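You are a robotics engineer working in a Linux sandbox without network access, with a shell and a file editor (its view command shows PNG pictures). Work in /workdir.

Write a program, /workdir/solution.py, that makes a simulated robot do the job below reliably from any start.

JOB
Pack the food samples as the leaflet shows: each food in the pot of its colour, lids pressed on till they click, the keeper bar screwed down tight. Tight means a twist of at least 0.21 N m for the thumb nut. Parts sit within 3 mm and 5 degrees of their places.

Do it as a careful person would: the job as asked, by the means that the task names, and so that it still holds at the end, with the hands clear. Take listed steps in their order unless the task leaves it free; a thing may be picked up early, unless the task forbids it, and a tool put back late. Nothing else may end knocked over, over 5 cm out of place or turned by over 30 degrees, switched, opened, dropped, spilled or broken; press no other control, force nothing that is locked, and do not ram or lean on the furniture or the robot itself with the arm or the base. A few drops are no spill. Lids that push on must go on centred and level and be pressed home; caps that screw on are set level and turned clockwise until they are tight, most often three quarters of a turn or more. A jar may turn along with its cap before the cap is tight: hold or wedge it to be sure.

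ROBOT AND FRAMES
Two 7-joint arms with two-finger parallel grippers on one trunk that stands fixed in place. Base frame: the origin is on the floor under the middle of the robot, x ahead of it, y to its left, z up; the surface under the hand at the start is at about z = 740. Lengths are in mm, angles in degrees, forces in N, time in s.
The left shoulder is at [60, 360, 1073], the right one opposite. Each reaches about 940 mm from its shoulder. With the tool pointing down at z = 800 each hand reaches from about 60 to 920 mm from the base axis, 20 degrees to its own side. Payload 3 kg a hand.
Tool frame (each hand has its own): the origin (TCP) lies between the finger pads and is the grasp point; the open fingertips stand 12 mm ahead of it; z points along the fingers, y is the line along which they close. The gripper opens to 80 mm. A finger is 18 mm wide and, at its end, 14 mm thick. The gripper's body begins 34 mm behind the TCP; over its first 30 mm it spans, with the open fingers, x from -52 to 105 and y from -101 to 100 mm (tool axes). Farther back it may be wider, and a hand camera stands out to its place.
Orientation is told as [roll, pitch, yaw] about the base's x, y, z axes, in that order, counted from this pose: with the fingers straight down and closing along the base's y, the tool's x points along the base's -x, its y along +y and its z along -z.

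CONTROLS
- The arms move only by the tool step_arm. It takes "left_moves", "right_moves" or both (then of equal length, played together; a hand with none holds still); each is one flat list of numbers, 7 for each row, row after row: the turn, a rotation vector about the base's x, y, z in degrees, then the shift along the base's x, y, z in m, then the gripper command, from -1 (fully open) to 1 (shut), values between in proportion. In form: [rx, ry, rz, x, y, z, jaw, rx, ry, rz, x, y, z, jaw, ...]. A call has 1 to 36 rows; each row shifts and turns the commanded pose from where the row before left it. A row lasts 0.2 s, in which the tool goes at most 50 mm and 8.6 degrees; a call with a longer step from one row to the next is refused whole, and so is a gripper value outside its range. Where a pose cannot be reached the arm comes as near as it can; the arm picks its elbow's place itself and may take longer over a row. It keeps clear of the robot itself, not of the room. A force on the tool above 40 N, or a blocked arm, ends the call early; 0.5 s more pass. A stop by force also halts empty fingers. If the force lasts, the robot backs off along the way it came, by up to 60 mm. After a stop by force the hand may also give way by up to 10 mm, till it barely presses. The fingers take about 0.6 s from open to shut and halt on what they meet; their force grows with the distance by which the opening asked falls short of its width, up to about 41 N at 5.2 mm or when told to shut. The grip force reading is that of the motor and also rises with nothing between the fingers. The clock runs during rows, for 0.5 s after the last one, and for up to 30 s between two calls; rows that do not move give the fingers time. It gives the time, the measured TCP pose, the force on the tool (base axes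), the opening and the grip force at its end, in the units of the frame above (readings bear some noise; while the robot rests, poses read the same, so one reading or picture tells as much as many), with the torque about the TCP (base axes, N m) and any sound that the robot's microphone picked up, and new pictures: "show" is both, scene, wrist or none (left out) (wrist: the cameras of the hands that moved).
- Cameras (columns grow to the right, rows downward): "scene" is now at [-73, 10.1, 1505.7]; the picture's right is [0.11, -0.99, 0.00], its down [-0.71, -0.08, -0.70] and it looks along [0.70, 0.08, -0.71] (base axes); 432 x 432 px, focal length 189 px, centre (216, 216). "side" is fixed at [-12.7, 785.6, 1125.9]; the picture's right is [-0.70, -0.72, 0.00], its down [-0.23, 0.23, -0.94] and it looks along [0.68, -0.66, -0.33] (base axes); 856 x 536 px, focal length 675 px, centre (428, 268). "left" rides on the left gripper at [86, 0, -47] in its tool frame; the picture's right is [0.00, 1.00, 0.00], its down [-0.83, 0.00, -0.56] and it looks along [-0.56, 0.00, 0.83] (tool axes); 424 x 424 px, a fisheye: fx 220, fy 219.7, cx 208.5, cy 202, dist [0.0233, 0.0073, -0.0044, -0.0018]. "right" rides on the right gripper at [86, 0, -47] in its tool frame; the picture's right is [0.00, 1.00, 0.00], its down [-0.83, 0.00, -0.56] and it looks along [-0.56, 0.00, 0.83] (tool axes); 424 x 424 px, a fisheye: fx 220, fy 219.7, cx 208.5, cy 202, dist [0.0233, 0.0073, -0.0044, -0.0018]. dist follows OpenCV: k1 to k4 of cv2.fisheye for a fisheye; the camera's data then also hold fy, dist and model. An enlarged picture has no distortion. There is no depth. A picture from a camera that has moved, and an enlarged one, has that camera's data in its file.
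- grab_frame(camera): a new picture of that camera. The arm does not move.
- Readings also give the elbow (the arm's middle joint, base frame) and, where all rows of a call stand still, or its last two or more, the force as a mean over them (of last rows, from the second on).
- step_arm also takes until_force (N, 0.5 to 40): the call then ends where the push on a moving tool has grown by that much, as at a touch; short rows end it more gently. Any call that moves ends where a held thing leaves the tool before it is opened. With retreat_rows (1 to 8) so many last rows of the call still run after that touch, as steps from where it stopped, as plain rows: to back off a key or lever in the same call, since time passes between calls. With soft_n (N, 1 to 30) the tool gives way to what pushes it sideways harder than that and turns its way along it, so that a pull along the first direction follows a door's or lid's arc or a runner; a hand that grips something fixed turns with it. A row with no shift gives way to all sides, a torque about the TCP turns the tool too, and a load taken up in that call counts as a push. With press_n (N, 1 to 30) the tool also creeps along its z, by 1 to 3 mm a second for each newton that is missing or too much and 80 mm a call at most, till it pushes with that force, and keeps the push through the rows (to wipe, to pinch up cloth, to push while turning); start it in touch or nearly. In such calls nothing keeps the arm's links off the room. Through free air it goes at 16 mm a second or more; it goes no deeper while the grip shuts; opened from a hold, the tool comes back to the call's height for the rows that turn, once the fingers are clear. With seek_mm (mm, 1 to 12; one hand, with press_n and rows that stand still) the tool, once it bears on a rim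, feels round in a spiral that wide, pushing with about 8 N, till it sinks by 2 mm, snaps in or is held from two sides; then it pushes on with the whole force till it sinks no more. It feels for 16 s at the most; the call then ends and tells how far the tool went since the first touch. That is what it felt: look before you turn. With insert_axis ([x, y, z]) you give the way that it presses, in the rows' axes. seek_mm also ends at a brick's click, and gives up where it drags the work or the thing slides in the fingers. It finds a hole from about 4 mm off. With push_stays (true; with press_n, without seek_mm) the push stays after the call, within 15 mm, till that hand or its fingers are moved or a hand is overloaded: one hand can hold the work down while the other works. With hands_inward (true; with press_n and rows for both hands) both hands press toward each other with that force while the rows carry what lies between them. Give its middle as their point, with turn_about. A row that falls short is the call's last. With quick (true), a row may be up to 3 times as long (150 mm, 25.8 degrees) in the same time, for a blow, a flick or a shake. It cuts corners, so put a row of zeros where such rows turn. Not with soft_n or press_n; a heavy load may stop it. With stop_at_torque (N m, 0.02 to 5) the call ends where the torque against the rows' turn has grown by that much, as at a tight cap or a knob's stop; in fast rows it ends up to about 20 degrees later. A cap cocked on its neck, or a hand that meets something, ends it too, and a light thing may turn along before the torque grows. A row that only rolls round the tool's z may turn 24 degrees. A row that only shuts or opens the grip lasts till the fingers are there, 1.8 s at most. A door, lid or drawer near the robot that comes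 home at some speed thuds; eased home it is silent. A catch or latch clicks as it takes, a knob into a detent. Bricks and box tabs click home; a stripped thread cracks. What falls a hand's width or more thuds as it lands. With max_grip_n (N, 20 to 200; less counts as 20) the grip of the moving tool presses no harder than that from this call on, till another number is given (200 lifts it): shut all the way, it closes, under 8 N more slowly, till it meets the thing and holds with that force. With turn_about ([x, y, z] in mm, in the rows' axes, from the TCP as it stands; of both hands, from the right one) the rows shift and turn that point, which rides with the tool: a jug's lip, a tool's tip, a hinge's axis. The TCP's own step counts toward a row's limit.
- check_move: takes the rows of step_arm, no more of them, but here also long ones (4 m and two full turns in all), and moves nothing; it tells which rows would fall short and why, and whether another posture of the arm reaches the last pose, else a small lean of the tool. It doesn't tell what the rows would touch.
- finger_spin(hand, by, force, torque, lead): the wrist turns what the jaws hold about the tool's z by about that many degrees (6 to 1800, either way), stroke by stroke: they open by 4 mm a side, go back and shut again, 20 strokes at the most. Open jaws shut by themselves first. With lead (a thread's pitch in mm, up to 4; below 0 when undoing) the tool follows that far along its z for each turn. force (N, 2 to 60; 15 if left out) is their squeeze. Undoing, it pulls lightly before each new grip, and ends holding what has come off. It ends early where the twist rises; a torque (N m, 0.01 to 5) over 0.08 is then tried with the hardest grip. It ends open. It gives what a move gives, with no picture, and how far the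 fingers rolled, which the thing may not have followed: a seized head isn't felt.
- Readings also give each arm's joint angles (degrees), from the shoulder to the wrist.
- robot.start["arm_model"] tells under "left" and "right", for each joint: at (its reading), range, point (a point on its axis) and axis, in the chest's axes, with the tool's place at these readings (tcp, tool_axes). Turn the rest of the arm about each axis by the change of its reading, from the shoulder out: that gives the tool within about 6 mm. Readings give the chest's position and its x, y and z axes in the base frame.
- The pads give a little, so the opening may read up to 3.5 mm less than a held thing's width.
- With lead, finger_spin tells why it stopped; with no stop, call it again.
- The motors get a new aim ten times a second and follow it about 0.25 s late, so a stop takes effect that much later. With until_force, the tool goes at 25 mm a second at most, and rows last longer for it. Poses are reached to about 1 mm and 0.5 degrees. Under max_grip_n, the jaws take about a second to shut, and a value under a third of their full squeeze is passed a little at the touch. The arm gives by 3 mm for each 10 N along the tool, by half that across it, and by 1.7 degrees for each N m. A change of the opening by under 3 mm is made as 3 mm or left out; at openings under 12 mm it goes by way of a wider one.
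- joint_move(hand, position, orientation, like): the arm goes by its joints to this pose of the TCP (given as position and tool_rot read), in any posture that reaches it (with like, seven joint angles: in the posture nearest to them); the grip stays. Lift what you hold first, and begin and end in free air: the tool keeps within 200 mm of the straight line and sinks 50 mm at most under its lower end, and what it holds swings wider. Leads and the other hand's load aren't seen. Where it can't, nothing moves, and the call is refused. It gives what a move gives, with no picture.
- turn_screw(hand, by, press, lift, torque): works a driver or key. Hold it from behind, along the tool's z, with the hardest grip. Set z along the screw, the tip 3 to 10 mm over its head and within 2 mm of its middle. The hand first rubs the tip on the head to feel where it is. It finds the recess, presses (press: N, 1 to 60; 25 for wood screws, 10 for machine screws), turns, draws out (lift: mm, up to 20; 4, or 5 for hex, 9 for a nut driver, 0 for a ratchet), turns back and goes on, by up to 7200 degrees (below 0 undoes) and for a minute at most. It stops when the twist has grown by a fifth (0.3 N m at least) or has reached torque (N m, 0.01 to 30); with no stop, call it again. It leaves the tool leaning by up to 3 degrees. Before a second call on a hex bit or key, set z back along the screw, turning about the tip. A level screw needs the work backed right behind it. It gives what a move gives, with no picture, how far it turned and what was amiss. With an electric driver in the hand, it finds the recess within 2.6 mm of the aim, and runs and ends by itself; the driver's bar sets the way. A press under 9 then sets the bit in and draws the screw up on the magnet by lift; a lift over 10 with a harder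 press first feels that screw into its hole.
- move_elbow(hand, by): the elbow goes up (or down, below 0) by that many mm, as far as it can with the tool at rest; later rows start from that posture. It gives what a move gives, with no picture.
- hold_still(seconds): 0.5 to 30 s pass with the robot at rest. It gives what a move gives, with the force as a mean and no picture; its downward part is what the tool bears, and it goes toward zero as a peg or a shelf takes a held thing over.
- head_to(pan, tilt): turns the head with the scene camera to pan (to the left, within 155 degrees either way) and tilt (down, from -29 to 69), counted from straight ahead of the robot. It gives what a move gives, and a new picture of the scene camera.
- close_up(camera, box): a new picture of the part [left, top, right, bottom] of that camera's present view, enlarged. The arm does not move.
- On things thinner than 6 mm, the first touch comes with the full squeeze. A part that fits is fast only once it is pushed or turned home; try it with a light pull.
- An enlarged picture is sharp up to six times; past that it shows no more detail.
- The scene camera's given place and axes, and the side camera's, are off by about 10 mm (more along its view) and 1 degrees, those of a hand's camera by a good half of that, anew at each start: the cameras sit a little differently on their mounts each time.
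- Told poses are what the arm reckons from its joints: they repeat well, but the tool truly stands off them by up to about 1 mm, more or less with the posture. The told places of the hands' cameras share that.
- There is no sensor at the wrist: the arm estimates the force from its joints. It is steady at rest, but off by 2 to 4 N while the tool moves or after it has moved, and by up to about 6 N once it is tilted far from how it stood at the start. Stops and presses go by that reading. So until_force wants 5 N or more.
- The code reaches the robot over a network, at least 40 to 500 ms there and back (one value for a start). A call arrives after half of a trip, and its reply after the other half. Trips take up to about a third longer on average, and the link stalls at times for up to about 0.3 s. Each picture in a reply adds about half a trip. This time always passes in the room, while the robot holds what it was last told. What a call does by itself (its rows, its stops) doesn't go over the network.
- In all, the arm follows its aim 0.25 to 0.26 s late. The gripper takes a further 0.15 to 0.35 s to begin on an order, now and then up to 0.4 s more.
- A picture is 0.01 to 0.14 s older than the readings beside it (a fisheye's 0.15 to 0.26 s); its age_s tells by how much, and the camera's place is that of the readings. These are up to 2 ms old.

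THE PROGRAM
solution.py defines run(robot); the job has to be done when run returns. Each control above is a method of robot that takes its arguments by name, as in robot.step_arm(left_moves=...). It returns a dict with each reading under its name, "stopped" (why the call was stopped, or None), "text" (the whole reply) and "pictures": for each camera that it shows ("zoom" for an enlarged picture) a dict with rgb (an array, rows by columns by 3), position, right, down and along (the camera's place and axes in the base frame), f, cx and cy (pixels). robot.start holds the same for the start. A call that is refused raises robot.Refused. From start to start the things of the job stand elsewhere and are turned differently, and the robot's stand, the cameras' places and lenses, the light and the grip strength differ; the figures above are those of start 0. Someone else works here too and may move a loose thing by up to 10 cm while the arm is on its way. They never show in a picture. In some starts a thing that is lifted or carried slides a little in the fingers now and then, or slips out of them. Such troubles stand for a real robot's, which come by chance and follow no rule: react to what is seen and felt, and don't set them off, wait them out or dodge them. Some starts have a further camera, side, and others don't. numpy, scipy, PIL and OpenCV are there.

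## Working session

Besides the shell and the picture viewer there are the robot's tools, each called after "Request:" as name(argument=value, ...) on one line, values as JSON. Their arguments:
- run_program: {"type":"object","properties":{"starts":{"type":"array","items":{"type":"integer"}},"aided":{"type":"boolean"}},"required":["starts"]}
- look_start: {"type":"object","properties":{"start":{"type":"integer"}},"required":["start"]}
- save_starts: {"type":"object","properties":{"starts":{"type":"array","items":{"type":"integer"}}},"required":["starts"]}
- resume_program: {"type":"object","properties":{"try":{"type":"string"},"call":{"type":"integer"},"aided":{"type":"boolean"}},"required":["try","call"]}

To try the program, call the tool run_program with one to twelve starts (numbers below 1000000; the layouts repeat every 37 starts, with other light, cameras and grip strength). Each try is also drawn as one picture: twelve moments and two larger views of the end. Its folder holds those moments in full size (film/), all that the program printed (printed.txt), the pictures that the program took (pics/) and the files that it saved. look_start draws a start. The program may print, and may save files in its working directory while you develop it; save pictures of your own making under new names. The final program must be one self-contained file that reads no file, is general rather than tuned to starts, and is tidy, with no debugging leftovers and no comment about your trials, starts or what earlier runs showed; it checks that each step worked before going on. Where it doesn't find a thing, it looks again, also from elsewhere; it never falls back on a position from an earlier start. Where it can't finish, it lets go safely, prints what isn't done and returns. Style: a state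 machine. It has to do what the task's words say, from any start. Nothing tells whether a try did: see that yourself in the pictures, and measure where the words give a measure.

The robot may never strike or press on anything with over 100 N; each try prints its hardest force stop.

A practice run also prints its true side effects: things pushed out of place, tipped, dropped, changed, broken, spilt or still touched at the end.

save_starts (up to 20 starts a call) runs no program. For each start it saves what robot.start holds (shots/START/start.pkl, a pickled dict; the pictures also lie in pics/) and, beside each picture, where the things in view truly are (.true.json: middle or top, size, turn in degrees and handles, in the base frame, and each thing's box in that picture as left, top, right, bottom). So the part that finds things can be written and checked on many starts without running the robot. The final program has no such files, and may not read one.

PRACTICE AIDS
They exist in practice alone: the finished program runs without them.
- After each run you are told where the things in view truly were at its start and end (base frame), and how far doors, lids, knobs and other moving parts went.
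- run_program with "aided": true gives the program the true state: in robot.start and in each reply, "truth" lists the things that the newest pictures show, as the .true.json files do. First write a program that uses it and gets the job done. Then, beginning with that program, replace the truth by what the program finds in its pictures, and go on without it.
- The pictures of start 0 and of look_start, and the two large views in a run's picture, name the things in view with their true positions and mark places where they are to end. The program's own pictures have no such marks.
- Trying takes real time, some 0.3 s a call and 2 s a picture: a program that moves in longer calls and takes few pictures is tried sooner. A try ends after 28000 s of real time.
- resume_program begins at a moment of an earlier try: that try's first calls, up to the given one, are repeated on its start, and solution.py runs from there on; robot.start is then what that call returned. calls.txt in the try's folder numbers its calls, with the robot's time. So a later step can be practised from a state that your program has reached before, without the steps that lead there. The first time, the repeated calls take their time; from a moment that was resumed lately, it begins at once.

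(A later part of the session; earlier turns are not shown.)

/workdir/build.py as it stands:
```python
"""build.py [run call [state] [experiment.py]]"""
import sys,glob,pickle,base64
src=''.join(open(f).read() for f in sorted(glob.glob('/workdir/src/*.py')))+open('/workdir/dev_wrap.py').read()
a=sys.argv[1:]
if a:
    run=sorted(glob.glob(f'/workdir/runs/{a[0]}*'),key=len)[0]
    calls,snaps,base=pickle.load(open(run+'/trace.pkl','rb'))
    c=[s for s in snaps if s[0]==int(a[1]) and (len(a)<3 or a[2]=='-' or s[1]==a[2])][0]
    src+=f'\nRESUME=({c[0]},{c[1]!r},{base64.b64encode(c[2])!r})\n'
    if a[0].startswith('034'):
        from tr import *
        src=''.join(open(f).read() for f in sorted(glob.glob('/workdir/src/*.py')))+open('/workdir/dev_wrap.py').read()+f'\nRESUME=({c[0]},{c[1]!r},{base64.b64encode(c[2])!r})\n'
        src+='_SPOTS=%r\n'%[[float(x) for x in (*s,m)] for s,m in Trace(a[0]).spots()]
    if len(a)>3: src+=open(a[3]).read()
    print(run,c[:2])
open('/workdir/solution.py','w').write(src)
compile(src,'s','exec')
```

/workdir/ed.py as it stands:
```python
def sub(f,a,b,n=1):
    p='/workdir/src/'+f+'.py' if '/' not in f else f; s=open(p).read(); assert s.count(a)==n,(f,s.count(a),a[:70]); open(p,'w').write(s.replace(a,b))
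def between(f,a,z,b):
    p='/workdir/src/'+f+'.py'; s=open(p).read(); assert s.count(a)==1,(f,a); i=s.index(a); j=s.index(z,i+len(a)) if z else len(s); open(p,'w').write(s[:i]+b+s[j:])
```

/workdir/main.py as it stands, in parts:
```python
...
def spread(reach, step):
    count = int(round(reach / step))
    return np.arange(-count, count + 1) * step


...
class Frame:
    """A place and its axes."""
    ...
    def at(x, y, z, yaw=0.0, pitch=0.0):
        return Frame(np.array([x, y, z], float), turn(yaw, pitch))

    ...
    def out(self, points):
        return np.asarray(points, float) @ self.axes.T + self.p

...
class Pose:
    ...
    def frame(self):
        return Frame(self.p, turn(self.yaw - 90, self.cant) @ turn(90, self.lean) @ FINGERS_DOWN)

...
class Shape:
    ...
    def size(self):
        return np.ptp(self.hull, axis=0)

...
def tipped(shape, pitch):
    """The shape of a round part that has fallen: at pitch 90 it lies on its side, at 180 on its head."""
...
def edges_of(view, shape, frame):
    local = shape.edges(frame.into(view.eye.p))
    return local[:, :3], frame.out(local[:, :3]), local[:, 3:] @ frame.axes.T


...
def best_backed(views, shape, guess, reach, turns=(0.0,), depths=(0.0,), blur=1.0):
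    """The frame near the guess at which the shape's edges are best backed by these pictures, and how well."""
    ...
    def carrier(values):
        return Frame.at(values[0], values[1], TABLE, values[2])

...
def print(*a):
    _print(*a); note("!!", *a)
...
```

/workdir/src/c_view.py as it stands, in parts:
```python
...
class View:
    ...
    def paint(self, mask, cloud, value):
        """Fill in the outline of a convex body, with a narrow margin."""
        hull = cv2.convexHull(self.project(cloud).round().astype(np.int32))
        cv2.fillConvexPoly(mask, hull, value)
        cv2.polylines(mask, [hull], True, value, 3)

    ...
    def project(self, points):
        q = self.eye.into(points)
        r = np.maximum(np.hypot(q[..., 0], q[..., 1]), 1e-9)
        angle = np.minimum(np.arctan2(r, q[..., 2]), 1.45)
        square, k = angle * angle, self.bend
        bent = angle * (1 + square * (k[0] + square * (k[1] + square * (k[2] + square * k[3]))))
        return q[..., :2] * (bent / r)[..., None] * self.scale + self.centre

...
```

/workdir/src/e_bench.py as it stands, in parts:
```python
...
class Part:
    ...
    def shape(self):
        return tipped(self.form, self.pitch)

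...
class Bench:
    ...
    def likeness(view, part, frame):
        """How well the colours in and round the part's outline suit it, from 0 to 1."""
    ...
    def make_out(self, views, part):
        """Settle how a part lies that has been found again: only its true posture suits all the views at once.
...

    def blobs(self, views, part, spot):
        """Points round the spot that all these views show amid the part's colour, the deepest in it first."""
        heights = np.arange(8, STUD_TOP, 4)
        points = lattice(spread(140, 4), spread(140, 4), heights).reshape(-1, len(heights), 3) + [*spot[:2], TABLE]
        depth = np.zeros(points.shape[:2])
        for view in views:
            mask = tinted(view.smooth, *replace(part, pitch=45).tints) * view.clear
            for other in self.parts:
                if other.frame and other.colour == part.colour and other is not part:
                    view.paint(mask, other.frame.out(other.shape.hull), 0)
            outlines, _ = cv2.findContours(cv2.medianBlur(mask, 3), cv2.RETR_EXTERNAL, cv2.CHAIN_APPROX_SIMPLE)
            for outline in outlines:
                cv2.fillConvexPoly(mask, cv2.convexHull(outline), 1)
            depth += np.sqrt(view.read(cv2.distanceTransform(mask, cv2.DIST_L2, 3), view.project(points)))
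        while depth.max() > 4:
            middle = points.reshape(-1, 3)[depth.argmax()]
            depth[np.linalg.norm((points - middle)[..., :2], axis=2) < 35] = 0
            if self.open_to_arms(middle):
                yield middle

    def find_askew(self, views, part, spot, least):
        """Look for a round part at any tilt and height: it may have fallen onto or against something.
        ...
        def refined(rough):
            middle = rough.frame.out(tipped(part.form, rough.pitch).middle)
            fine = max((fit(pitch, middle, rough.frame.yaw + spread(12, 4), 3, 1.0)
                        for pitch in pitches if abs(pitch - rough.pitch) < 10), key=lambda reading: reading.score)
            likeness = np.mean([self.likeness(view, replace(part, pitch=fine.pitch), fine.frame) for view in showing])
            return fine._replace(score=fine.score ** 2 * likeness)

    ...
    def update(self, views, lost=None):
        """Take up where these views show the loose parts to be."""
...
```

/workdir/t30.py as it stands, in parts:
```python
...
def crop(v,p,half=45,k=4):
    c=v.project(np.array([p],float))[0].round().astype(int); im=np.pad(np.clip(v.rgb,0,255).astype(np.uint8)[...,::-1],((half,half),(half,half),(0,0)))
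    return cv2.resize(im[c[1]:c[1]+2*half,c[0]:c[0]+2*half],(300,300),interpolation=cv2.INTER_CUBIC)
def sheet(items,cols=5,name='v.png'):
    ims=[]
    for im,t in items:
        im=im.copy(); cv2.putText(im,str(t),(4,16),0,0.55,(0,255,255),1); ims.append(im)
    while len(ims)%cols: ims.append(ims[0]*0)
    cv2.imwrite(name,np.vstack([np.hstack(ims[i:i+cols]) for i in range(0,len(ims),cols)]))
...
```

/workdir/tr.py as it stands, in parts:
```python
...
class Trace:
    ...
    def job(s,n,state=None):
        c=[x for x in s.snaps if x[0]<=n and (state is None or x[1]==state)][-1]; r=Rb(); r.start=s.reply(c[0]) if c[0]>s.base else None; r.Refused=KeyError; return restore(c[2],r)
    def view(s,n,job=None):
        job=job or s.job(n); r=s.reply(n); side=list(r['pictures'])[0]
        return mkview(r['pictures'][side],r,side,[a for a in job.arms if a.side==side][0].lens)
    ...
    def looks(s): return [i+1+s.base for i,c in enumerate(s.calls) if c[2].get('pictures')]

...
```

```bash
cd /workdir && sed -n 330,651p src/g_job.py
```

```text
            if miss > 0.5:
                arm.lens.error = np.zeros(7)
                raise Trouble(f"the {arm.side} camera does not agree with itself")
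            bench.carrier = carrier
        for view in self.views:
            view.refresh()
        bench.find_furniture(self.views)
        bench.update(self.views)
        bench.find_spots(self.views)
        self.views, self.setbacks = [], 0
        return State.CHOOSE

    def choose(self):
        """Take up the leaflet's next step."""
        if self.loose_lids:
            return State.PRESS_AGAIN
        if not self.todo:
            return State.INSPECT
        bench, (kind, colour) = self.bench, self.todo[0]
        if kind == "lid":
            self.part = min((lid for lid in bench.lids if not lid.seated),
                            key=lambda lid: apart(lid.frame.p, bench.carrier.p) if lid.frame else np.inf)
        else:
            self.part = {"pot": bench.pots.get(colour), "food": bench.foods.get(colour),
                         "bar": bench.bar, "nut": bench.nut}[kind]
        if self.part.seated:            # the nut is on its thread
            return State.TIGHTEN
        return State.APPROACH if self.part.frame else State.SEARCH

    def search(self):
        """Look for the part: first round the place where it was, then all over the table."""
        bench, part = self.bench, self.part
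        likely = self.last_places + ([bench.tray.p] if part.kind == "food" and bench.tray else [])
        spots = likely + sorted(filter(bench.open_to_arms, SEARCH_SPOTS),
                                key=lambda spot: min((apart(spot, place) for place in likely), default=0))
        for arm in self.arms:
            arm.opening = 80.0
        for spot in spots:
            views = list(self.views_of(spot))
            if views and part.kind == "food":
                bench.find_tray(views)
            bench.update(views, part)
            if part.frame and apart(part.frame.p, spot) > 50:
                views += self.views_of(part.frame.p)
            score = bench.make_out(views, part) if part.frame else 0.0
            if score < 0.15 and part.kind in ("pot", "lid", "nut"):
                bench.find_askew(views, part, spot, max(1.3 * score, 0.1))
            if part.frame:
                return State.APPROACH
        print(f"the {part.name} is nowhere to be seen")
        others = part.kind == "lid" and any(lid.frame and not lid.seated for lid in bench.lids)
        return State.CHOOSE if others else State.GIVE_UP

    def approach(self):
        """Plan the move of the part and look at it from above the grasp."""
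        bench, part = self.bench, self.part
        self.attempts += 1
        plan = self.planner.plan(part, self.seat_frame, self.beneath)
        if plan is None or self.attempts > 2 * MOST_SETBACKS:
            self.lose_sight(part.frame.p)
            raise Trouble(f"no arm can bring the {part.name} to its place")
        self.plan = plan
        note("plan", part.name, part.pitch, plan.arm.side, plan.cost, plan.pick, plan.place, plan.stop and plan.stop.p)
        self.arm.opening = grip_opening(part, part.frame, plan.pick)
        self.travel(self.arm, plan.pick.backed(HOVER))
        view = self.arm.look()
        bench.update([view])
        frame, score = bench.measure(view, part, part.frame, 8)
        note("score", score)
        sure = score > (0.25 if part.kind == "food" else 0.4)
        return State.GRASP if self.sighted(view, frame, sure) else State.APPROACH

    def grasp(self):
        """Go down round the part, look once more, take it and lift it."""
        arm, part = self.arm, self.part
        if arm.feel(self.plan.pick.backed(NEAR)):
            raise Trouble(f"something is in the way to the {part.name}")
        view = arm.look()
        fit = part.track(view, part.frame, 4)
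        note("support", fit.support, fit.count)
        if not self.sighted(view, fit.frame, fit.support > 0.45):
            arm.go(arm.pose.backed(HOVER - NEAR))
            return State.APPROACH
        pick = self.plan.pick
        if arm.feel(pick.backed(NEAR - 5)) or arm.feel(pick):
            raise Trouble(f"something is in the way to the {part.name}")
        view, self.held = self.take_by_wall() if pick.cant else self.take()
        self.grip_gap = arm.gap
        self.first_fit = None if part.kind == "food" or part.pitch else part.track_in_hand(view, self.held, 0.0)
        arm.go(pick.raised(12), stride=6)
        arm.go(pick.raised(CARRY_FOOT - part.frame.out(part.shape.hull)[:, 2].min()), stride=30)
        if part.frame.axes[2, 2] < np.cos(np.radians(3)):      # it lay askew: it is put down and taken anew
            self.plan = self.planner.lay_by(self.plan, part, self.held) or self.plan
        return State.CARRY

    def carry(self):
        """Bring the part over its place and see how it lies in the jaws and where the place now is."""
        arm, part, place = self.arm, self.part, self.plan.stop or self.seat_frame
        if part.upset:
            part.pitch, self.held = turned_over(part, self.held, self.plan.place.lean)
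        self.aim(place)
        self.travel(arm, self.holding_pose(place, CARRY_FOOT - TABLE))
        view = arm.look()
        if not self.holding:
            raise Trouble(f"the {part.name} has slipped out")
        if self.first_fit:
            self.follow_slide(view)
        if self.plan.stop:
            return State.SET_DOWN
        view.hide((view.tool @ self.held).out(part.shape.hull))
        if not self.bench.locate_carrier(view):
            self.find_carrier_again()
            self.aim(self.seat_frame)
            self.travel(arm, self.holding_pose(self.seat_frame, CARRY_FOOT - TABLE))
        elif apart(place.p, self.seat_frame.p) > 6:
            raise Trouble("the carrier has been moved")
        self.aim(self.seat_frame)
        return State.SEAT

    def set_down(self):
        """Put the part on the spot from which it is taken up anew; if tipped, it comes to rest by itself."""
        arm, part, stop = self.arm, self.part, self.plan.stop
        if arm.feel(self.holding_pose(stop, stop.p[2] - TABLE + 9)):
            raise Trouble(f"something is in the way of the {part.name}")
        arm.sink(9.5, 1.5, until_force=6)
        note("set down", self.foot, np.array(arm.reading("wrist_force")))
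        self.let_go(2 * RELEASE_SPARE)
        part.frame = Frame.at(*part.frame.p[:2], stop.p[2], part.frame.yaw)
        part.pitch = 90 * round(part.pitch / 90)
        if part.pitch == 90:            # it may roll
            self.lose_sight(stop.p)
            return State.SEARCH
        return State.APPROACH

    def seat(self):
        """Lower the part into its place, past each rim that it has to find."""
        arm, part, place = self.arm, self.part, self.seat_frame
        arm.sounds = ""
        if part.kind == "food":
            if arm.settle(self.holding_pose(place, SEATS["food"])):
                raise Trouble(f"the {part.name} does not go into its pot")
        else:
            offset = np.zeros(3)
            for rim, hops in RIMS[part.kind]:
                offset = self.find_way_in(place, rim, hops, offset)
            rest = SEATS[part.kind] + {"nut": 7, "lid": 1}.get(part.kind, 0)
            arm.sink(self.foot - rest - 3, 4, until_force=TOUCH + 4)
            before = np.inf
            while rest + 1.5 < self.foot < before - 0.5:        # the joints' friction may pass for a touch
                before = self.foot
                arm.sink(before - rest + 3, 1.5, until_force=TOUCH)
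            note("down", self.foot - rest, np.array(arm.reading("wrist_force")))
            if not -2.2 < self.foot - rest < 3:
                raise Trouble(f"the {part.name} does not come to rest in its place")
        if not self.holding:
            raise Trouble(f"the {part.name} has slipped out")
        if part.kind == "lid":
            return State.PRESS
        if part.kind == "nut":
            return State.SPIN
        self.let_go()
        return State.CHECK

    def press(self):
        """Push the lid home till it clicks."""
        arm = self.arm
        for _ in range(14):
            if "snap" in arm.sounds:
                self.let_go()
                return State.CHECK
            if arm.reading("wrist_force")[2] > 33 or self.foot < LID_SEAT - 6:
                break
            arm.sink(1.5, 1.0)
            note("press", self.foot - LID_SEAT, np.array(arm.reading("wrist_force")), arm.sounds)
        raise Trouble("the lid does not click")

    def check(self):
        """See that the part sits where it belongs, from elsewhere too if there is doubt."""
        part = self.part
        if not (self.in_place(self.arm.look()) or any(map(self.in_place, self.views_of(self.seat_frame.p)))):
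            self.lose_sight(self.seat_frame.p, self.plan.pick.p)
            raise Trouble(f"the {part.name} is not in its place")
        part.frame, part.seated = self.seat_frame, True
        if part.kind == "food":
            part.frame = part.frame.moved((POT_FLOOR - SEATS["food"]) * UP)
        if part.kind == "lid" and "snap" not in self.arm.sounds:
            self.loose_lids.append(part)
        return self.next_step()

    def press_again(self):
        """Press on a lid that may not be home, with the shut fingertips."""
        self.plan = self.planner.pressing(self.loose_lids[0])
        if self.plan is None:
            raise Trouble("a lid cannot be reached")
        arm, touch = self.arm, self.plan.place
        arm.opening = 0.0
        self.travel(arm, touch.raised(50))
        if arm.feel(touch.raised(8)) or not arm.sink(40, 1.5, until_force=28) or arm.tool.p[2] < touch.p[2] - 6:
            raise Trouble("a lid is not on its pot")
        note("pressed again", arm.tool.p - touch.p, np.array(arm.reading("wrist_force")), arm.sounds[-40:])
        self.withdraw()
        self.loose_lids.pop(0)
        return State.CHOOSE

    def spin(self):
        """Run the nut down its thread till it meets the bar."""
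        arm, self.held = self.arm, None
        self.part.frame, self.part.seated = self.seat_frame, True
        for _ in range(5):
            reply = arm.call("finger_spin", hand=arm.side, by=720, force=20, torque=0.08, lead=THREAD_LEAD)
            arm.opening = arm.gap
            note("spin", reply["fingers rolled"], reply["strokes"], arm.tool.p, arm.gap)
            if reply["stopped"]:
                return State.TIGHTEN
        raise Trouble("the nut does not come down on the bar")

    def tighten(self):
        """Turn the nut in short strokes.  It rubs on the bar for a while, so one sign of its stop is too few."""
        arm, bench = self.arm, self.bench
        grasp = grasp_pose(bench.nut, self.seat_frame, 0, 0)
        first, last = arm.bearing(grasp.p) + arm.roll_range[::-1] + [-15, 30]
        arm.opening, arm.sounds = 44.0, ""
        if apart(arm.pose.p, grasp.p) > 5 or arm.pose.p[2] > grasp.p[2] + 15:
            self.travel(arm, Pose(grasp.p + 60 * UP, first))
        over_pins = max(arm.pose.p[2], grasp.p[2] + 5)
        arm.go(arm.pose.at_height(over_pins), Pose(grasp.p, first).at_height(over_pins))
        if arm.feel(Pose(grasp.p, first - 6)):
            raise Trouble("something is in the way to the thumb nut")
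        signs, tightest = 0, 0.0
        while signs < 3 and arm.pose.yaw > last:
            before, pops = bench.carrier, arm.sounds.count("pop")
            twist, slid = self.stroke(grasp.p[2])
            view = arm.look()
            view.hide(self.seat_frame.out(NUT.hull))
            turned_along = bench.locate_carrier(view) and wrap(before.yaw - bench.carrier.yaw) > 4
            tightest = max(tightest, twist)
            note("twist", twist, slid, turned_along)
            if tightest > TIGHT:
                plain_stop = twist > HARDEST - 0.05 or arm.sounds.count("pop") > pops
                signs += (slid or turned_along or twist > FIRM) + 2 * plain_stop
            elif turned_along:
                break
        self.withdraw()
        arm.call("hold_still", seconds=3.0)
        if arm.sounds.count("pop") > arm.sounds.count("snap"):
            self.loose_lids = list(bench.lids)
        if not signs:
            raise Trouble("the nut is not tight yet")
        print(f"the thumb nut is tight at {tightest:.2f} N m")
        return self.next_step()

    def inspect(self):
        """A last look at the packed carrier, and the hands away from it."""
        bench, unseen = self.bench, [*self.bench.lids, self.bench.bar, self.bench.nut]
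        for view in self.views_of(bench.carrier.p):
            if bench.locate_carrier(view):
                fits = {part: part.track(view, part.frame, 3) for part in unseen}
                note("inspect", *[f"{p.kind} {f.support:.2f} {apart(f.frame.p, p.frame.p):.1f}" for p, f in fits.items()])
                unseen = [part for part, fit in fits.items()
                          if fit.support < 0.4 or apart(fit.frame.p, part.frame.p) > 3]
            if not unseen:
                break
        for part in unseen:
            print(f"not seen in its place: {part.name}")
        self.park(self.arms)
        return State.DONE

    def recover(self):
        """Get clear of what went wrong and decide how to go on."""
        if not self.bench.spots:
            return State.SURVEY
        if self.plan is None:
            return State.CHOOSE
        arm, part = self.arm, self.part
        if self.held:
            arm.call("hold_still", seconds=1.0)
        if self.holding:
            if self.foot < CARRY_FOOT - TABLE - 2:
                arm.go(arm.pose.raised(CARRY_FOOT - TABLE - self.foot), stride=8)
            if self.setbacks % 2 == 0 or self.plan.stop:
                self.planner.failed.append((arm, self.plan.place))
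                self.plan = self.planner.lay_by(self.plan, part, self.held) or self.plan
            return State.CARRY
        fallen = self.held or self.failed_state is State.CHECK
        over_seat = self.held and apart(arm.tool.out(self.held.p), self.seat_frame.p) < 25
        if self.held:
            self.lose_sight(arm.tool.p, *[self.plan.pick.p] * (apart(arm.tool.p, self.plan.pick.p) > 60))
        elif self.failed_state in (State.APPROACH, State.GRASP):
            self.planner.failed.append((arm, self.plan.pick))
        if arm.tool.p[2] < CARRY_FOOT + 30:
            if self.failed_state is not State.PRESS_AGAIN:
                arm.jaws(max(arm.opening, arm.gap + RELEASE_SPARE))
            self.withdraw()
        if over_seat and part.kind != "nut":
            return State.CHECK
        return State.SEARCH if fallen and not part.frame else State.CHOOSE

    def give_up(self):
        """Put down what is held, take the hands away and tell what is left."""
        left = [" ".join(filter(None, reversed(step))) for step in self.todo]
        left += ["lid pressed home"] * len(self.loose_lids)
        print("not done:", ", ".join(left) or "the last look")
        for stage in (self.recover, self.unload, lambda: self.park(self.arms)):
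            with suppress(Trouble, self.robot.Refused):
                stage()
        return State.DONE

    def unload(self):
        """Lay the held part on a free spot, or else on whatever is beneath the hand."""
        plan = self.holding and self.planner.lay_by(self.plan, self.part, self.held)
        if plan:
            self.plan = plan
            with suppress(Trouble):
                self.carry()
                self.set_down()
        if self.holding:
            self.arm.sink(self.foot, 4, until_force=6)
            self.let_go()


def run(robot):
    Job(robot).run()
```

```bash
cd /workdir && cat src/d_shapes.py && cat t30.py && cat xdrop.py x15.py
```

```text
# ---------------------------------------------------------------- the parts

NO_EDGES = np.zeros((0, 6))
CARRIER_TOP, WELL_FLOOR, POT_FLOOR, POT_RIM = 24.0, 7.0, 11.0, 52.0      # above the table
LID_SEAT, BAR_SEAT, PIN_TOP, STUD_TOP = 43.0, 56.0, 71.0, 84.0
TRAY_FLOOR, BAR_RESTS = 4.0, 12.0
CARRIER_SIZE = (250.0, 188.0)
WELLS = {"orange": (82, 46), "brown": (0, 46), "white": (-82, 46),
         "red": (82, -46), "green": (0, -46), "yellow": (-82, -46)}


def lathe(*profile):
    return np.vstack([ring(radius, z, 48) for radius, z in profile])


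def lump(length, width, height, power):
    """A rounded box: power 2 is an ellipsoid, higher powers have sharper corners."""
    around, up = np.radians(lattice(np.arange(0, 360, 7.5), np.arange(-82.5, 83, 15))).T
    rays = np.stack([np.cos(up) * np.cos(around), np.cos(up) * np.sin(around), np.sin(up)], 1)
    points = rays / np.linalg.norm(rays, power, axis=1, keepdims=True)
    return (points + UP) * [length / 2, width / 2, height / 2]


def slab(length, width, height):
    return lattice(np.linspace(-length / 2, length / 2, 23), [-width / 2, 0, width / 2], [0, height])


@dataclass(frozen=True, eq=False)
class Shape:
    """The look of a part; its origin lies under its middle."""
    hull: np.ndarray            # points whose convex hull is its silhouette
    marks: np.ndarray           # edges on its top face
    skin: np.ndarray            # points at which its colour shows
    period: float = 0.0         # turn after which it looks the same; 0 if it is round
    pitch: float = 0.0          # how far its top is tipped toward x
    under: np.ndarray = field(default_factory=NO_EDGES.copy)     # edges on its underside

    @property
    def size(self):
        return np.ptp(self.hull, axis=0)

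    @property
    def middle(self):
        return (self.hull.min(0) + self.hull.max(0)) / 2

    @property
    def axis(self):
        return turn(0, self.pitch)[:, 2]

    def edges(self, eye, count=56):
        """Its edges as seen from eye, all in its own frame."""
        if not len(self.hull):
            return self.marks
        rays = self.hull - eye
        ahead = unit(np.clip(0, rays.min(0), rays.max(0)))
        shadow = rays @ np.linalg.svd([ahead])[2][1:].T / np.maximum(rays @ ahead, 1.0)[:, None]
        loop = self.hull[cv2.convexHull(shadow.astype(np.float32), returnPoints=False).ravel()]
        legs = np.roll(loop, -1, 0) - loop
        lengths = np.linalg.norm(np.cross(legs, unit(loop - eye)), axis=1)
        run = (np.arange(count) + 0.5) / count * lengths.sum()
        leg = np.searchsorted(np.cumsum(lengths), run)
        share = 1 - (np.cumsum(lengths)[leg] - run) / lengths[leg]
        silhouette = np.hstack([loop[leg] + share[:, None] * legs[leg], unit(legs[leg])])
        return np.vstack([silhouette, self.marks[unit(eye - self.marks[:, :3]) @ self.axis > 0.2],
                          self.under[unit(eye - self.under[:, :3]) @ self.axis < -0.4]])


@lru_cache(maxsize=None)
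def tipped(shape, pitch):
    """The shape of a round part that has fallen: at pitch 90 it lies on its side, at 180 on its head."""
    if not pitch:
        return shape
    axes = turn(0, pitch)
    hull = (shape.hull - shape.middle) @ axes.T
    lift = (shape.hull[:, 2].min() * (pitch == 180) - hull[:, 2].min()) * UP
    hull, body = hull + lift, Frame(lift - axes @ shape.middle, axes)
    marks, under = (np.hstack([body.out(edges[:, :3]), edges[:, 3:] @ axes.T]) for edges in (shape.marks, shape.under))
    skins = {180: shape.skin * [1.08, 1.08, 1], 90: ring(0.3, 0.9, 16) * np.ptp(hull, axis=0)}
    skin = skins.get(pitch, 0.88 * hull[::4] + 0.12 * hull.mean(0))
    return Shape(hull, marks, skin, 360 * (pitch < 180), pitch, under)


def carrier_marks():
    z = CARRIER_TOP
    marks = [line_edge((x, -90, z), (x, 90, z), 20) for x in (-125, 125)]
    for x, y in WELLS.values():
        side = np.sign(y)
        marks += [ring_edge(25.8, z, 28, (x, y)),
                  line_edge((x - 32, side * 75.5, z), (x + 32, side * 75.5, z), 12)]
        marks += [line_edge((end, side * 78, z), (end, side * 91, z), 4) for end in (x - 33.2, x + 33.2)]
    return np.vstack(marks)


def food_shape(hull, period=0.0):
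    return Shape(hull, NO_EDGES, ring(0.28 * np.ptp(hull[:, 1]), 0.85 * hull[:, 2].max(), 16), period)


CARRIER = Shape(np.zeros((0, 3)), carrier_marks(), np.zeros((0, 3)), 360)
POT = Shape(lathe((24.9, 1), (24.9, 43.2)), ring_edge(21.5, 45, 40), np.vstack([ring(7, 45, 6), ring(15, 45, 14)]))
LID = Shape(lathe((28.6, 0.8), (28.6, 12.2)), ring_edge(21, 12.2, 40), ring(24.8, 13, 24),
            under=np.vstack([ring_edge(20.7, 10.8, 40), ring_edge(25.6, 1.0, 12)]))
NUT = Shape(lathe((15, 4), (15, 15.5)), ring_edge(4, 16, 14), ring(9.5, 16, 16))
BAR = Shape(slab(220, 54, 10), np.vstack([ring_edge(4.75, 10, 14, (x, 0)) for x in (-41, 0, 41)]),
            lattice(np.arange(-90, 91, 30), [-15, 15], [10]), 180)
FOODS = {"orange": ("carrot", food_shape(lathe((13, 2), (13.3, 20.7)))),
         "brown": ("chicken", food_shape(lump(29.5, 24.8, 23.5, 2.75), 180)),
         "white": ("rice", food_shape(lump(30, 30, 24.7, 2.45))),
         "red": ("watermelon", food_shape(lump(23.3, 23.3, 22.5, 13), 90)),
         "green": ("chayote", food_shape(lump(23.4, 23.4, 21.5, 12), 90)),
         "yellow": ("corn", food_shape(lathe((15.2, 2.5), (15.2, 19))))}


# ---------------------------------------------------------------- measuring

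Fit = namedtuple("Fit", "frame support count")      # support: share of the seen edge points that agree


def edges_of(view, shape, frame):
    local = shape.edges(frame.into(view.eye.p))
    return local[:, :3], frame.out(local[:, :3]), local[:, 3:] @ frame.axes.T


def nudged(frame, change):
    return frame @ Frame(change[:3], Rotation.from_rotvec(change[3:6], degrees=True).as_matrix())


def best_backed(views, shape, guess, reach, turns=(0.0,), depths=(0.0,), blur=1.0):
    """The frame near the guess at which the shape's edges are best backed by these pictures, and how well."""
    step = 1.2 * blur * min(np.linalg.norm(guess.p - view.eye.p) / view.focal[0] for view in views)
    shifts = lattice(spread(reach, step), spread(reach, step), depths)
    shifts = shifts[np.hypot(shifts[:, 0], shifts[:, 1]) < reach + step] @ guess.axes.T
    best, found = -1.0, guess
    for angle in turns:
        frame, score = Frame(guess.p, guess.axes @ turn(angle)), 0.0
        for view in views:
            _, points, tangents = edges_of(view, shape, frame)
            backing, seen = view.edge_score(points, tangents, shifts, blur)
            score = score + backing / (seen + 0.3 * len(points)) / len(views)
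        if score.max() > best:
            best, found = score.max(), frame.moved(shifts[score.argmax()])
    return found, best


def search(view, *terms, **options):
    return best_backed([view], *terms, **options)[0]


def refine(view, shape, guess, slack, reaches=(2.5, 1.5, 1.5), agree=0.8):
    """Fit the shape's edges to a fraction of a pixel.

    slack: how far it may be off in its own x, y, z, roll, pitch and yaw; 0 keeps that one fixed.
    """
    slack = np.array(slack, float)
    basis, state = np.diag(slack)[slack > 0], np.zeros((slack > 0).sum())
    for reach in reaches:
        local, points, tangents = edges_of(view, shape, nudged(guess, state @ basis))
        found, normals, contrast = view.edges(points, tangents, reach)
        clear = contrast > 5

        def misses(values):
            pixels = view.project(nudged(guess, values @ basis).out(local[clear]))
            return np.concatenate([((pixels - found[clear]) * normals[clear]).sum(1), 0.3 * values])

        result = least_squares(misses, state, loss="cauchy", f_scale=reach / 4, max_nfev=25)
        state = result.x
    count = int((contrast > 0).sum())
    agreeing = (np.abs(result.fun[:clear.sum()]) < agree).sum()
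    return Fit(nudged(guess, state @ basis), agreeing / max(count, 0.3 * len(local)), count)


def calibrate(lens, views, fits):
    """Solve the camera's mounting error from views of the carrier, each with its own fit of it.

    Returns the carrier's frame and the median miss in pixels.
    """
    def carrier(values):
        return Frame.at(values[0], values[1], TABLE, values[2])

    state = np.array([*fits[0].p[:2], fits[0].yaw, *lens.error])
    doubt = np.array([15, 15, 15, 0.7, 0.7, 0.7, 0.4])
    for reach in (2.0, 2.0, 1.5):
        seen = []
        for view, frame in zip(views, fits):
            local, points, tangents = edges_of(view, CARRIER, frame)
            found, normals, contrast = view.edges(points, tangents, reach)
            seen.append([rows[contrast > 8] for rows in (local, found, normals)])

        def misses(values):
            parts = []
            for view, (local, found, normals) in zip(views, seen):
                view.mount(values[3:])
                parts.append(((view.project(carrier(values).out(local)) - found) * normals).sum(1))
            return np.concatenate(parts + [0.6 * values[3:] / doubt])

        for scale in (4.0, 0.4):
            state = least_squares(misses, state, loss="cauchy", f_scale=scale).x
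        miss = float(np.median(np.abs(misses(state))))
        fits = [carrier(state)] * len(views)
    lens.error = state[3:]
    return carrier(state), miss

from tr import *
def crop(v,p,half=45,k=4):
    c=v.project(np.array([p],float))[0].round().astype(int); im=np.pad(np.clip(v.rgb,0,255).astype(np.uint8)[...,::-1],((half,half),(half,half),(0,0)))
    return cv2.resize(im[c[1]:c[1]+2*half,c[0]:c[0]+2*half],(300,300),interpolation=cv2.INTER_CUBIC)
def sheet(items,cols=5,name='v.png'):
    ims=[]
    for im,t in items:
        im=im.copy(); cv2.putText(im,str(t),(4,16),0,0.55,(0,255,255),1); ims.append(im)
    while len(ims)%cols: ims.append(ims[0]*0)
    cv2.imwrite(name,np.vstack([np.hstack(ims[i:i+cols]) for i in range(0,len(ims),cols)]))
if __name__=='__main__':
    T=Trace('045_start98'); it=[(crop(T.view(n),p,h),n) for n,p,h in [(506,(583,545,747),60),(508,(583,545,747),90),(521,(660,528,747),45),(527,(660,528,747),60),(529,(660,528,747),90)]]
    T=Trace('045_start79'); it+=[(crop(T.view(n),p,h),n) for n,p,h in [(73,(859,337,762),55),(75,(859,337,762),55),(77,(859,337,762),55),(79,(859,337,762),55),(81,(859,337,762),55),(83,(859,337,762),55),(85,(859,337,762),70),(87,(859,337,762),100),(102,(791,380,762),70),(104,(791,380,762),100)]]
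    sheet(it)
def drops(j,s,offsets):
    Job.inspect=lambda self: State.DONE
    j.todo=j.todo[:len(offsets)]; todo=dict(zip(j.todo,offsets)); carry=Job.carry
    def c(self):
        if not self.plan.stop and todo.get(self.todo[0]) is not None:
            o=todo.pop(self.todo[0]); place=self.seat_frame@Frame.at(*o,0); note('DROP at',place.p,o)
            self.travel(self.arm,self.holding_pose(place,CARRY_FOOT-TABLE)); self.arm.jaws(self.arm.gap+10); self.arm.jaws(0)
            raise Trouble('dropped')
        return carry(self)
    Job.carry=c; j.run(s)
def drops(j,s,offsets):
    Job.inspect=lambda self: State.DONE
    j.todo=j.todo[:len(offsets)]; todo=dict(zip(j.todo,offsets)); carry=Job.carry
    def c(self):
        if not self.plan.stop and todo.get(self.todo[0]) is not None:
            o=todo.pop(self.todo[0]); place=self.seat_frame@Frame.at(*o,0); note('DROP at',place.p,o)
            self.travel(self.arm,self.holding_pose(place,CARRY_FOOT-TABLE)); self.arm.jaws(self.arm.gap+10); self.arm.jaws(0)
            raise Trouble('dropped')
        return carry(self)
    Job.carry=c; j.run(s)
def experiment(j,s): drops(j,s,[(-12,8),(41,0),(82,-92),(-10,45),(60,5),(20,-22)])
```

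```bash
cd /workdir && grep -n "askew\|make out\|lost\|DROP\|drop" runs/069_start171/log.txt | head -50; ls -t t6*.py | head -3; cat t69.py
```

```text
2:   [81] lost orange pot 0:[730.  -7. 764.] y-0 0.51 0:[744. -15. 747.] y-0 0.39
3:   [81] make out orange pot 3 0:[736.  -5. 764.] y-0 0.037 90:[736.  -2. 764.] y-76 0.017 90:[737.  -2. 764.] y96 0.007 180:[736.  -5. 764.] y-0 0.011
4:   [81] askew [742.56 -11.2  780.  ] 3 21 [739.52 -11.2  748.4 ] -75.00 0.27
50:   [134] DROP at [739.01  33.91 747.  ] (41, 0)
51:   [137] !! carry: dropped
54:   [144] lost brown pot 90:[739.  73. 747.] y-89 0.67 180:[739.  82. 764.] y-0 0.59 90:[795. 318. 740.] y73 0.37
55:   [144] make out brown pot 3 0:[742.  71. 747.] y-89 0.000 90:[739.  73. 747.] y-9 0.040 90:[741.  73. 747.] y171 0.034 180:[741.  78. 747.] y-89 0.034
56:   [144] askew [746.7  74.  772. ] 3 141 [743.81  79.87 737.97] 60.00 0.07
57:   [144] askew [738.7  -6.  776. ] 3 18 [743.21 -10.51 740.25] 158.00 0.20
80:   [172] lost brown pot 90:[565. 434. 740.] y-19 0.69 90:[721.  95. 764.] y91 0.35
81:   [172] make out brown pot 3 0:[568. 435. 740.] y-19 0.041 90:[567. 440. 740.] y-15 0.088 90:[567. 440. 740.] y165 0.041 180:[568. 435. 740.] y-19 0.076
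82:   [172] askew [570.16 437.58 768.  ] 3 6 [567.06 434.47 739.42] 78.00 0.31
104:   [199] lost brown pot 90:[760. 632. 740.] y-15 0.46 90:[829. 326. 740.] y-70 0.35
105:   [199] askew [762.61 630.02 780.  ] 3 6 [759.67 628.5  741.42] -53.00 0.28
127:   [227] lost brown pot 90:[798. 633. 740.] y-71 0.65
128:   [227] make out brown pot 3 0:[795. 630. 740.] y-71 0.006 90:[793. 632. 740.] y-9 0.084 90:[793. 632. 740.] y173 0.039 180:[795. 630. 740.] y-71 0.074
129:   [227] askew [797.85 630.27 776.  ] 3 6 [794.81 627.27 739.42] 90.00 0.28
151:   [254] lost brown pot 90:[759. 628. 740.] y-14 0.68
152:   [254] make out brown pot 3 0:[762. 629. 740.] y-14 0.006 90:[763. 627. 740.] y74 0.075 90:[765. 626. 740.] y-98 0.041 180:[762. 629. 740.] y-14 0.074
153:   [254] askew [762.1  629.91 780.  ] 3 6 [760.63 626.96 741.42] 78.00 0.28
175:   [281] lost brown pot 90:[763. 633. 740.] y-31 0.67 90:[831. 327. 740.] y-60 0.34 90:[798. 387. 740.] y-157 0.31
176:   [281] make out brown pot 3 0:[764. 630. 740.] y-31 0.023 90:[762. 633. 740.] y-1 0.087 90:[762. 633. 740.] y177 0.039 180:[764. 630. 740.] y-31 0.074
177:   [281] askew [766.07 629.05 780.  ] 3 6 [763.07 629.1  741.42] 93.00 0.29
199:   [308] lost brown pot 90:[731. 629. 740.] y31 0.62
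200:   [308] make out brown pot 3 0:[733. 630. 740.] y31 0.017 90:[732. 633. 740.] y-23 0.088 90:[732. 633. 740.] y157 0.043 180:[733. 630. 740.] y31 0.074
201:   [308] askew [730.35 630.17 784.  ] 3 6 [728.9  628.72 745.42] 87.00 0.20
210:   [316] lost brown pot 90:[729. 631. 740.] y-18 0.67 90:[793. 409. 740.] y94 0.32
211:   [316] make out brown pot 3 0:[731. 630. 740.] y-18 0.023 90:[733. 634. 740.] y-26 0.085 90:[732. 632. 740.] y158 0.044 180:[731. 630. 740.] y-18 0.074
212:   [316] askew [732.9  632.72 780.  ] 3 6 [731.44 628.26 741.42] 102.00 0.28
t69.py
t67.py
t68.py
from t30 import *
from builtins import print
T=Trace('068_start171'); j=T.job(98,'APPROACH'); p=j.part; it=[]
for n in (77,79,81,101,111,140):
    v=T.view(n,j); f=p.track(v,p.frame,8); rgb,seen=v.colours(f.frame.out(p.shape.skin))
    print(n,f.frame.p,round(f.support,2),round(j.bench.likeness(v,p,f.frame),2),[round(tinted(rgb,t).mean(),2) for t in ('orange','rim orange','inside orange')])
    it.append((crop(v,(739,-11,776),45 if n<100 else 80),n))
sheet(it,6)
```

```bash
cd /workdir && grep -n "TINT" -A22 src/c_view.py | head -70; cat > t70.py <<'E'
from t30 import *
from builtins import print
T=Trace('069_start171'); j=T.job(137,'SEARCH'); it=[]
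print([n for n in T.looks() if 130<n<150])
for n in (140,142,144):
    v=T.view(n,j); it.append((crop(v,(739,60,776),60),n))
sheet(it,3)
E
python3 t70.py; cat tr.py
```

```text
6:TINTS = {       # ranges of hue, saturation and value, with the table balanced to TABLE_COLOUR
7-    "red": ((-25, 11), (0.3, 1), (35, 999)), "inside red": ((-15, 10), (0.4, 1), (25, 130)),
8-    "orange": ((11, 31), (0.45, 1), (130, 999)), "inside orange": ((12, 29), (0.6, 1), (58, 150)),
9-    "brown": ((5, 35), (0.27, 1), (12, 145)), "inside brown": ((5, 35), (0.3, 1), (8, 58)),
10-    "yellow": ((35, 66), (0.3, 1), (90, 999)), "inside yellow": ((32, 52), (0.5, 1), (40, 150)),
11-    "green": ((70, 165), (0.22, 1), (40, 999)), "inside green": ((95, 160), (0.3, 1), (20, 110)),
12-    "white": ((-40, 320), (0, 0.095), (160, 999)), "inside white": ((-40, 320), (0, 0.11), (50, 128)),
13-    "rim red": ((-15, 10), (0.4, 1), (50, 999)), "rim orange": ((12, 30), (0.58, 1), (80, 999)),
14-    "rim brown": ((5, 35), (0.25, 0.56), (35, 125)), "rim yellow": ((35, 56), (0.5, 1), (80, 999)),
15-    "rim green": ((95, 160), (0.3, 1), (40, 999)), "rim white": ((-40, 320), (0, 0.085), (100, 999)),
16-    "blue": ((200, 235), (0.38, 1), (70, 999)), "inside blue": ((200, 235), (0.42, 1), (22, 999)),
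17-    "rice": ((-30, 200), (0, 0.115), (140, 999)), "slate": ((190, 260), (0.08, 0.5), (25, 135)),
18-    "brass": ((28, 62), (0.3, 1), (50, 999)), "table": ((21, 53), (0.09, 0.22), (80, 999))}
19-
20-
21-def tinted(rgb, *colours):
22-    """Where the picture has any of these tints."""
23-    hsv = cv2.cvtColor(np.ascontiguousarray(rgb, np.float32).reshape(-1, 1, 3), cv2.COLOR_RGB2HSV)[:, 0]
24-    hsv[:, 0] = (hsv[:, 0] + 40) % 360 - 40
25:    ranges = (np.array(TINTS[colour]).T for colour in colours)
26-    return np.any([((hsv >= low) & (hsv <= high)).all(1) for low, high in ranges], 0).reshape(rgb.shape[:-1])
27-
28-
29-@dataclass
30-class Lens:
31-    """What has been learnt about a camera: mounting error and colour cast."""
32-    error: np.ndarray = field(default_factory=lambda: np.zeros(7))   # shift, turn, focal %
33-    gain: np.ndarray = None
34-
35-
36-class View:
37-    """A picture of a hand camera, with the means to measure in it."""
38-
39-    def __init__(self, picture, lens, tool, gap):
40-        self.lens, self.tool, self.gap = lens, tool, gap
41-        self.raw = picture["rgb"].astype(np.float32)
42-        left, _, right = np.linalg.svd(np.stack([picture[k] for k in ("right", "down", "along")], 1))
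43-        self.told = Frame(np.array(picture["position"], float), left @ right)
44-        self.focal = np.array([picture["f"], picture.get("fy", picture["f"])])
45-        self.centre = np.array([picture["cx"], picture["cy"]]) - 0.5
46-        self.bend = np.array(picture["dist"], float)
47-        self.refresh()
[132, 140, 142, 144, 147, 149]
from off import *
import main
class Rb: pass
def load(run):
    d=sorted(glob.glob(f'/workdir/runs/{run}*'),key=len)[0]; calls,snaps,base=pickle.load(open(d+'/trace.pkl','rb')); return d,calls,snaps,base
class Trace:
    def __init__(s,run): s.d,s.calls,s.snaps,s.base=load(run); f=sorted((x for x in glob.glob(s.d+'/pics/*.png')),key=lambda x:int(os.path.basename(x).split('_')[0])); L=s.looks(); s.files=dict(zip(L,f[max(len(f)-len(L),0):]))
    def reply(s,n):
        r=dict(s.calls[n-1-s.base][2]); r['pictures']={c:{**p,'rgb':cv2.imread(s.files[n])[...,::-1]} for c,p in r.get('pictures',{}).items()}; return r
    def job(s,n,state=None):
        c=[x for x in s.snaps if x[0]<=n and (state is None or x[1]==state)][-1]; r=Rb(); r.start=s.reply(c[0]) if c[0]>s.base else None; r.Refused=KeyError; return restore(c[2],r)
    def view(s,n,job=None):
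        job=job or s.job(n); r=s.reply(n); side=list(r['pictures'])[0]
        return mkview(r['pictures'][side],r,side,[a for a in job.arms if a.side==side][0].lens)
    def spots(s):
        n=[n for n,st,_ in s.snaps if st=='CHOOSE'][0]; j=s.job(n,'CHOOSE'); j.bench.find_spots([s.view(k,j) for k in s.looks()[:6]]); return j.bench.spots
    def looks(s): return [i+1+s.base for i,c in enumerate(s.calls) if c[2].get('pictures')]

def full(v,k=1.0): return cv2.resize(np.clip(v.rgb,0,255).astype(np.uint8)[...,::-1],None,fx=k,fy=k,interpolation=cv2.INTER_CUBIC)
```

View /workdir/v.png

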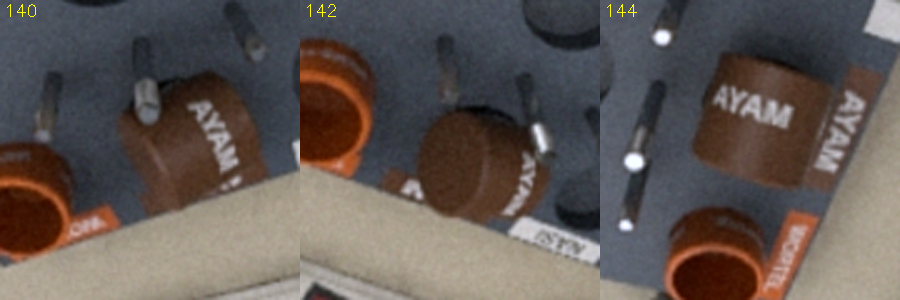

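```bash
cd /workdir && cp -r src src_v10 && cat > e11.py <<'E'
from ed import *
sub('e_bench','''            for other in self.parts:
                if other.frame and other.colour == part.colour and other is not part:
                    view.paint(mask, other.frame.out(other.shape.hull), 0)
''','''            for other in self.look_alikes(part):
                view.paint(mask, other.frame.out(other.shape.hull), 0)
''')
sub('e_bench','''    def blobs(self, views, part, spot):
''','''    def look_alikes(self, part):
        """The parts at known places that could be taken for this one."""
        return [other for other in self.parts
                if other.frame and other is not part and (other.kind == part.kind or other.colour == part.colour)]

    def blobs(self, views, part, spot):
''')
sub('e_bench','''            middle = rough.frame.out(tipped(part.form, rough.pitch).middle)
''','''            middle = rough.frame.out(tipped(part.form, rough.pitch).middle)
            if any(np.linalg.norm(other.frame.out(other.shape.middle) - middle) < part.form.size[2] / 2
                   for other in self.look_alikes(part)):
                return rough._replace(score=0.0)
''')
E
python3 e11.py && python3 build.py && cat > t71.py <<'E'
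from t30 import *
from builtins import print
import time
T=Trace('069_start171')
for ns,k in (((77,79,81),75),((140,142,144),137)):
    print([ (n,s) for n,s,_ in T.snaps if k-6<n<k+6])
    j=T.job(ns[0],'SEARCH'); p=j.part; vs=[T.view(n,j) for n in ns]
    t=time.time(); j.bench.update(vs,p); s=j.bench.make_out(vs,p) if p.frame else 0; j.bench.find_askew(vs,p,j.last_places[0],max(1.3*s,0.1)); print(p.name,p.pitch,p.frame and p.frame.p,time.time()-t)
E
python3 t71.py
```

```text
[(75, 'SEARCH')]
orange pot 21 [739.52 -11.2  748.4 ] 8.674749612808228
[(134, 'CARRY'), (137, 'RECOVER'), (138, 'SEARCH')]
brown pot 0 None 19.536643981933594
```

```bash
cd /workdir && cat > t72.py <<'E'
from t30 import *
from builtins import print
T=Trace('069_start171'); ns=(140,142,144)
j=T.job(ns[0],'SEARCH'); p=j.part; vs=[T.view(n,j) for n in ns]
blob=next(j.bench.blobs(vs,p,j.last_places[0])); print(blob, j.bench.carrier.out([0,46,24]), j.bench.carrier.yaw)
R=[]
for pitch in range(0,181,10):
    sh=tipped(p.form,pitch)
    f,b=best_backed(vs,sh,Frame.at(*(blob-sh.middle)),14,range(0,360,10) if sh.period else [0],spread(15,3),2.0)
    f2,b2=best_backed(vs,sh,f,3,spread(8,2),spread(3,1),1.0)
    l=[round(j.bench.likeness(v,replace(p,pitch=pitch),f2),2) for v in vs]
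    print(pitch,f2.out(sh.middle).round(),round(f2.yaw),round(b,3),round(b2,3),l); R.append((b2,pitch,f2))
it=[]
for b,pitch,f in sorted(R,key=lambda r:-r[0])[:3]:
    for v in vs:
        _,pts,_=edges_of(v,tipped(p.form,pitch),f); c=v.project(np.array([(739,70,776.)]))[0].round(); im=crop(v,(739,70,776),45)
        for q in v.project(pts): cv2.circle(im,tuple(((q-c+45+.5)*300/90).astype(int)),1,(0,255,0),-1)
        it.append((im,f'{pitch} {b:.2f}'))
sheet(it,3)
E
python3 t72.py
```

```text
[746.7  74.  772. ] [739.7   74.91 764.  ] -90.97475447511437
0 [738.  77. 773.] 2 0.275 0.2 [np.float64(0.0), np.float64(0.0), np.float64(0.0)]
10 [741.  79. 773.] -152 0.298 0.224 [np.float64(0.25), np.float64(0.25), np.float64(0.3)]
20 [743.  75. 769.] -118 0.314 0.238 [np.float64(0.24), np.float64(0.3), np.float64(0.28)]
30 [745.  78. 769.] -122 0.316 0.241 [np.float64(0.3), np.float64(0.3), np.float64(0.26)]
40 [747.  73. 776.] -4 0.312 0.264 [np.float64(0.47), np.float64(0.67), np.float64(0.3)]
50 [750.  73. 776.] -2 0.328 0.279 [np.float64(0.38), np.float64(0.57), np.float64(0.41)]
60 [745.  73. 775.] -2 0.332 0.277 [np.float64(0.41), np.float64(0.51), np.float64(0.56)]
70 [741.  73. 772.] 6 0.354 0.298 [np.float64(0.53), np.float64(0.65), np.float64(0.71)]
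80 [739.  74. 773.] -4 0.36 0.306 [np.float64(0.49), np.float64(0.56), np.float64(0.72)]
90 [740.  74. 773.] -8 0.359 0.291 [np.float64(0.73), np.float64(0.44), np.float64(0.72)]
100 [739.  74. 773.] -10 0.346 0.271 [np.float64(0.75), np.float64(0.32), np.float64(0.84)]
110 [738.  78. 778.] 86 0.357 0.314 [np.float64(0.73), np.float64(1.0), np.float64(0.72)]
120 [738.  77. 780.] 86 0.351 0.315 [np.float64(0.83), np.float64(1.0), np.float64(0.72)]
130 [747.  73. 780.] 180 0.342 0.289 [np.float64(0.41), np.float64(0.54), np.float64(0.72)]
140 [743.  77. 772.] 60 0.351 0.293 [np.float64(1.0), np.float64(0.96), np.float64(0.91)]
150 [744.  77. 768.] 56 0.355 0.283 [np.float64(0.93), np.float64(1.0), np.float64(0.82)]
160 [744.  78. 769.] 42 0.344 0.263 [np.float64(0.78), np.float64(1.0), np.float64(0.88)]
170 [739.  77. 773.] 56 0.32 0.237 [np.float64(0.62), np.float64(0.99), np.float64(0.93)]
180 [738.  73. 775.] -4 0.298 0.223 [np.float64(0.82), np.float64(1.0), np.float64(1.0)]
```

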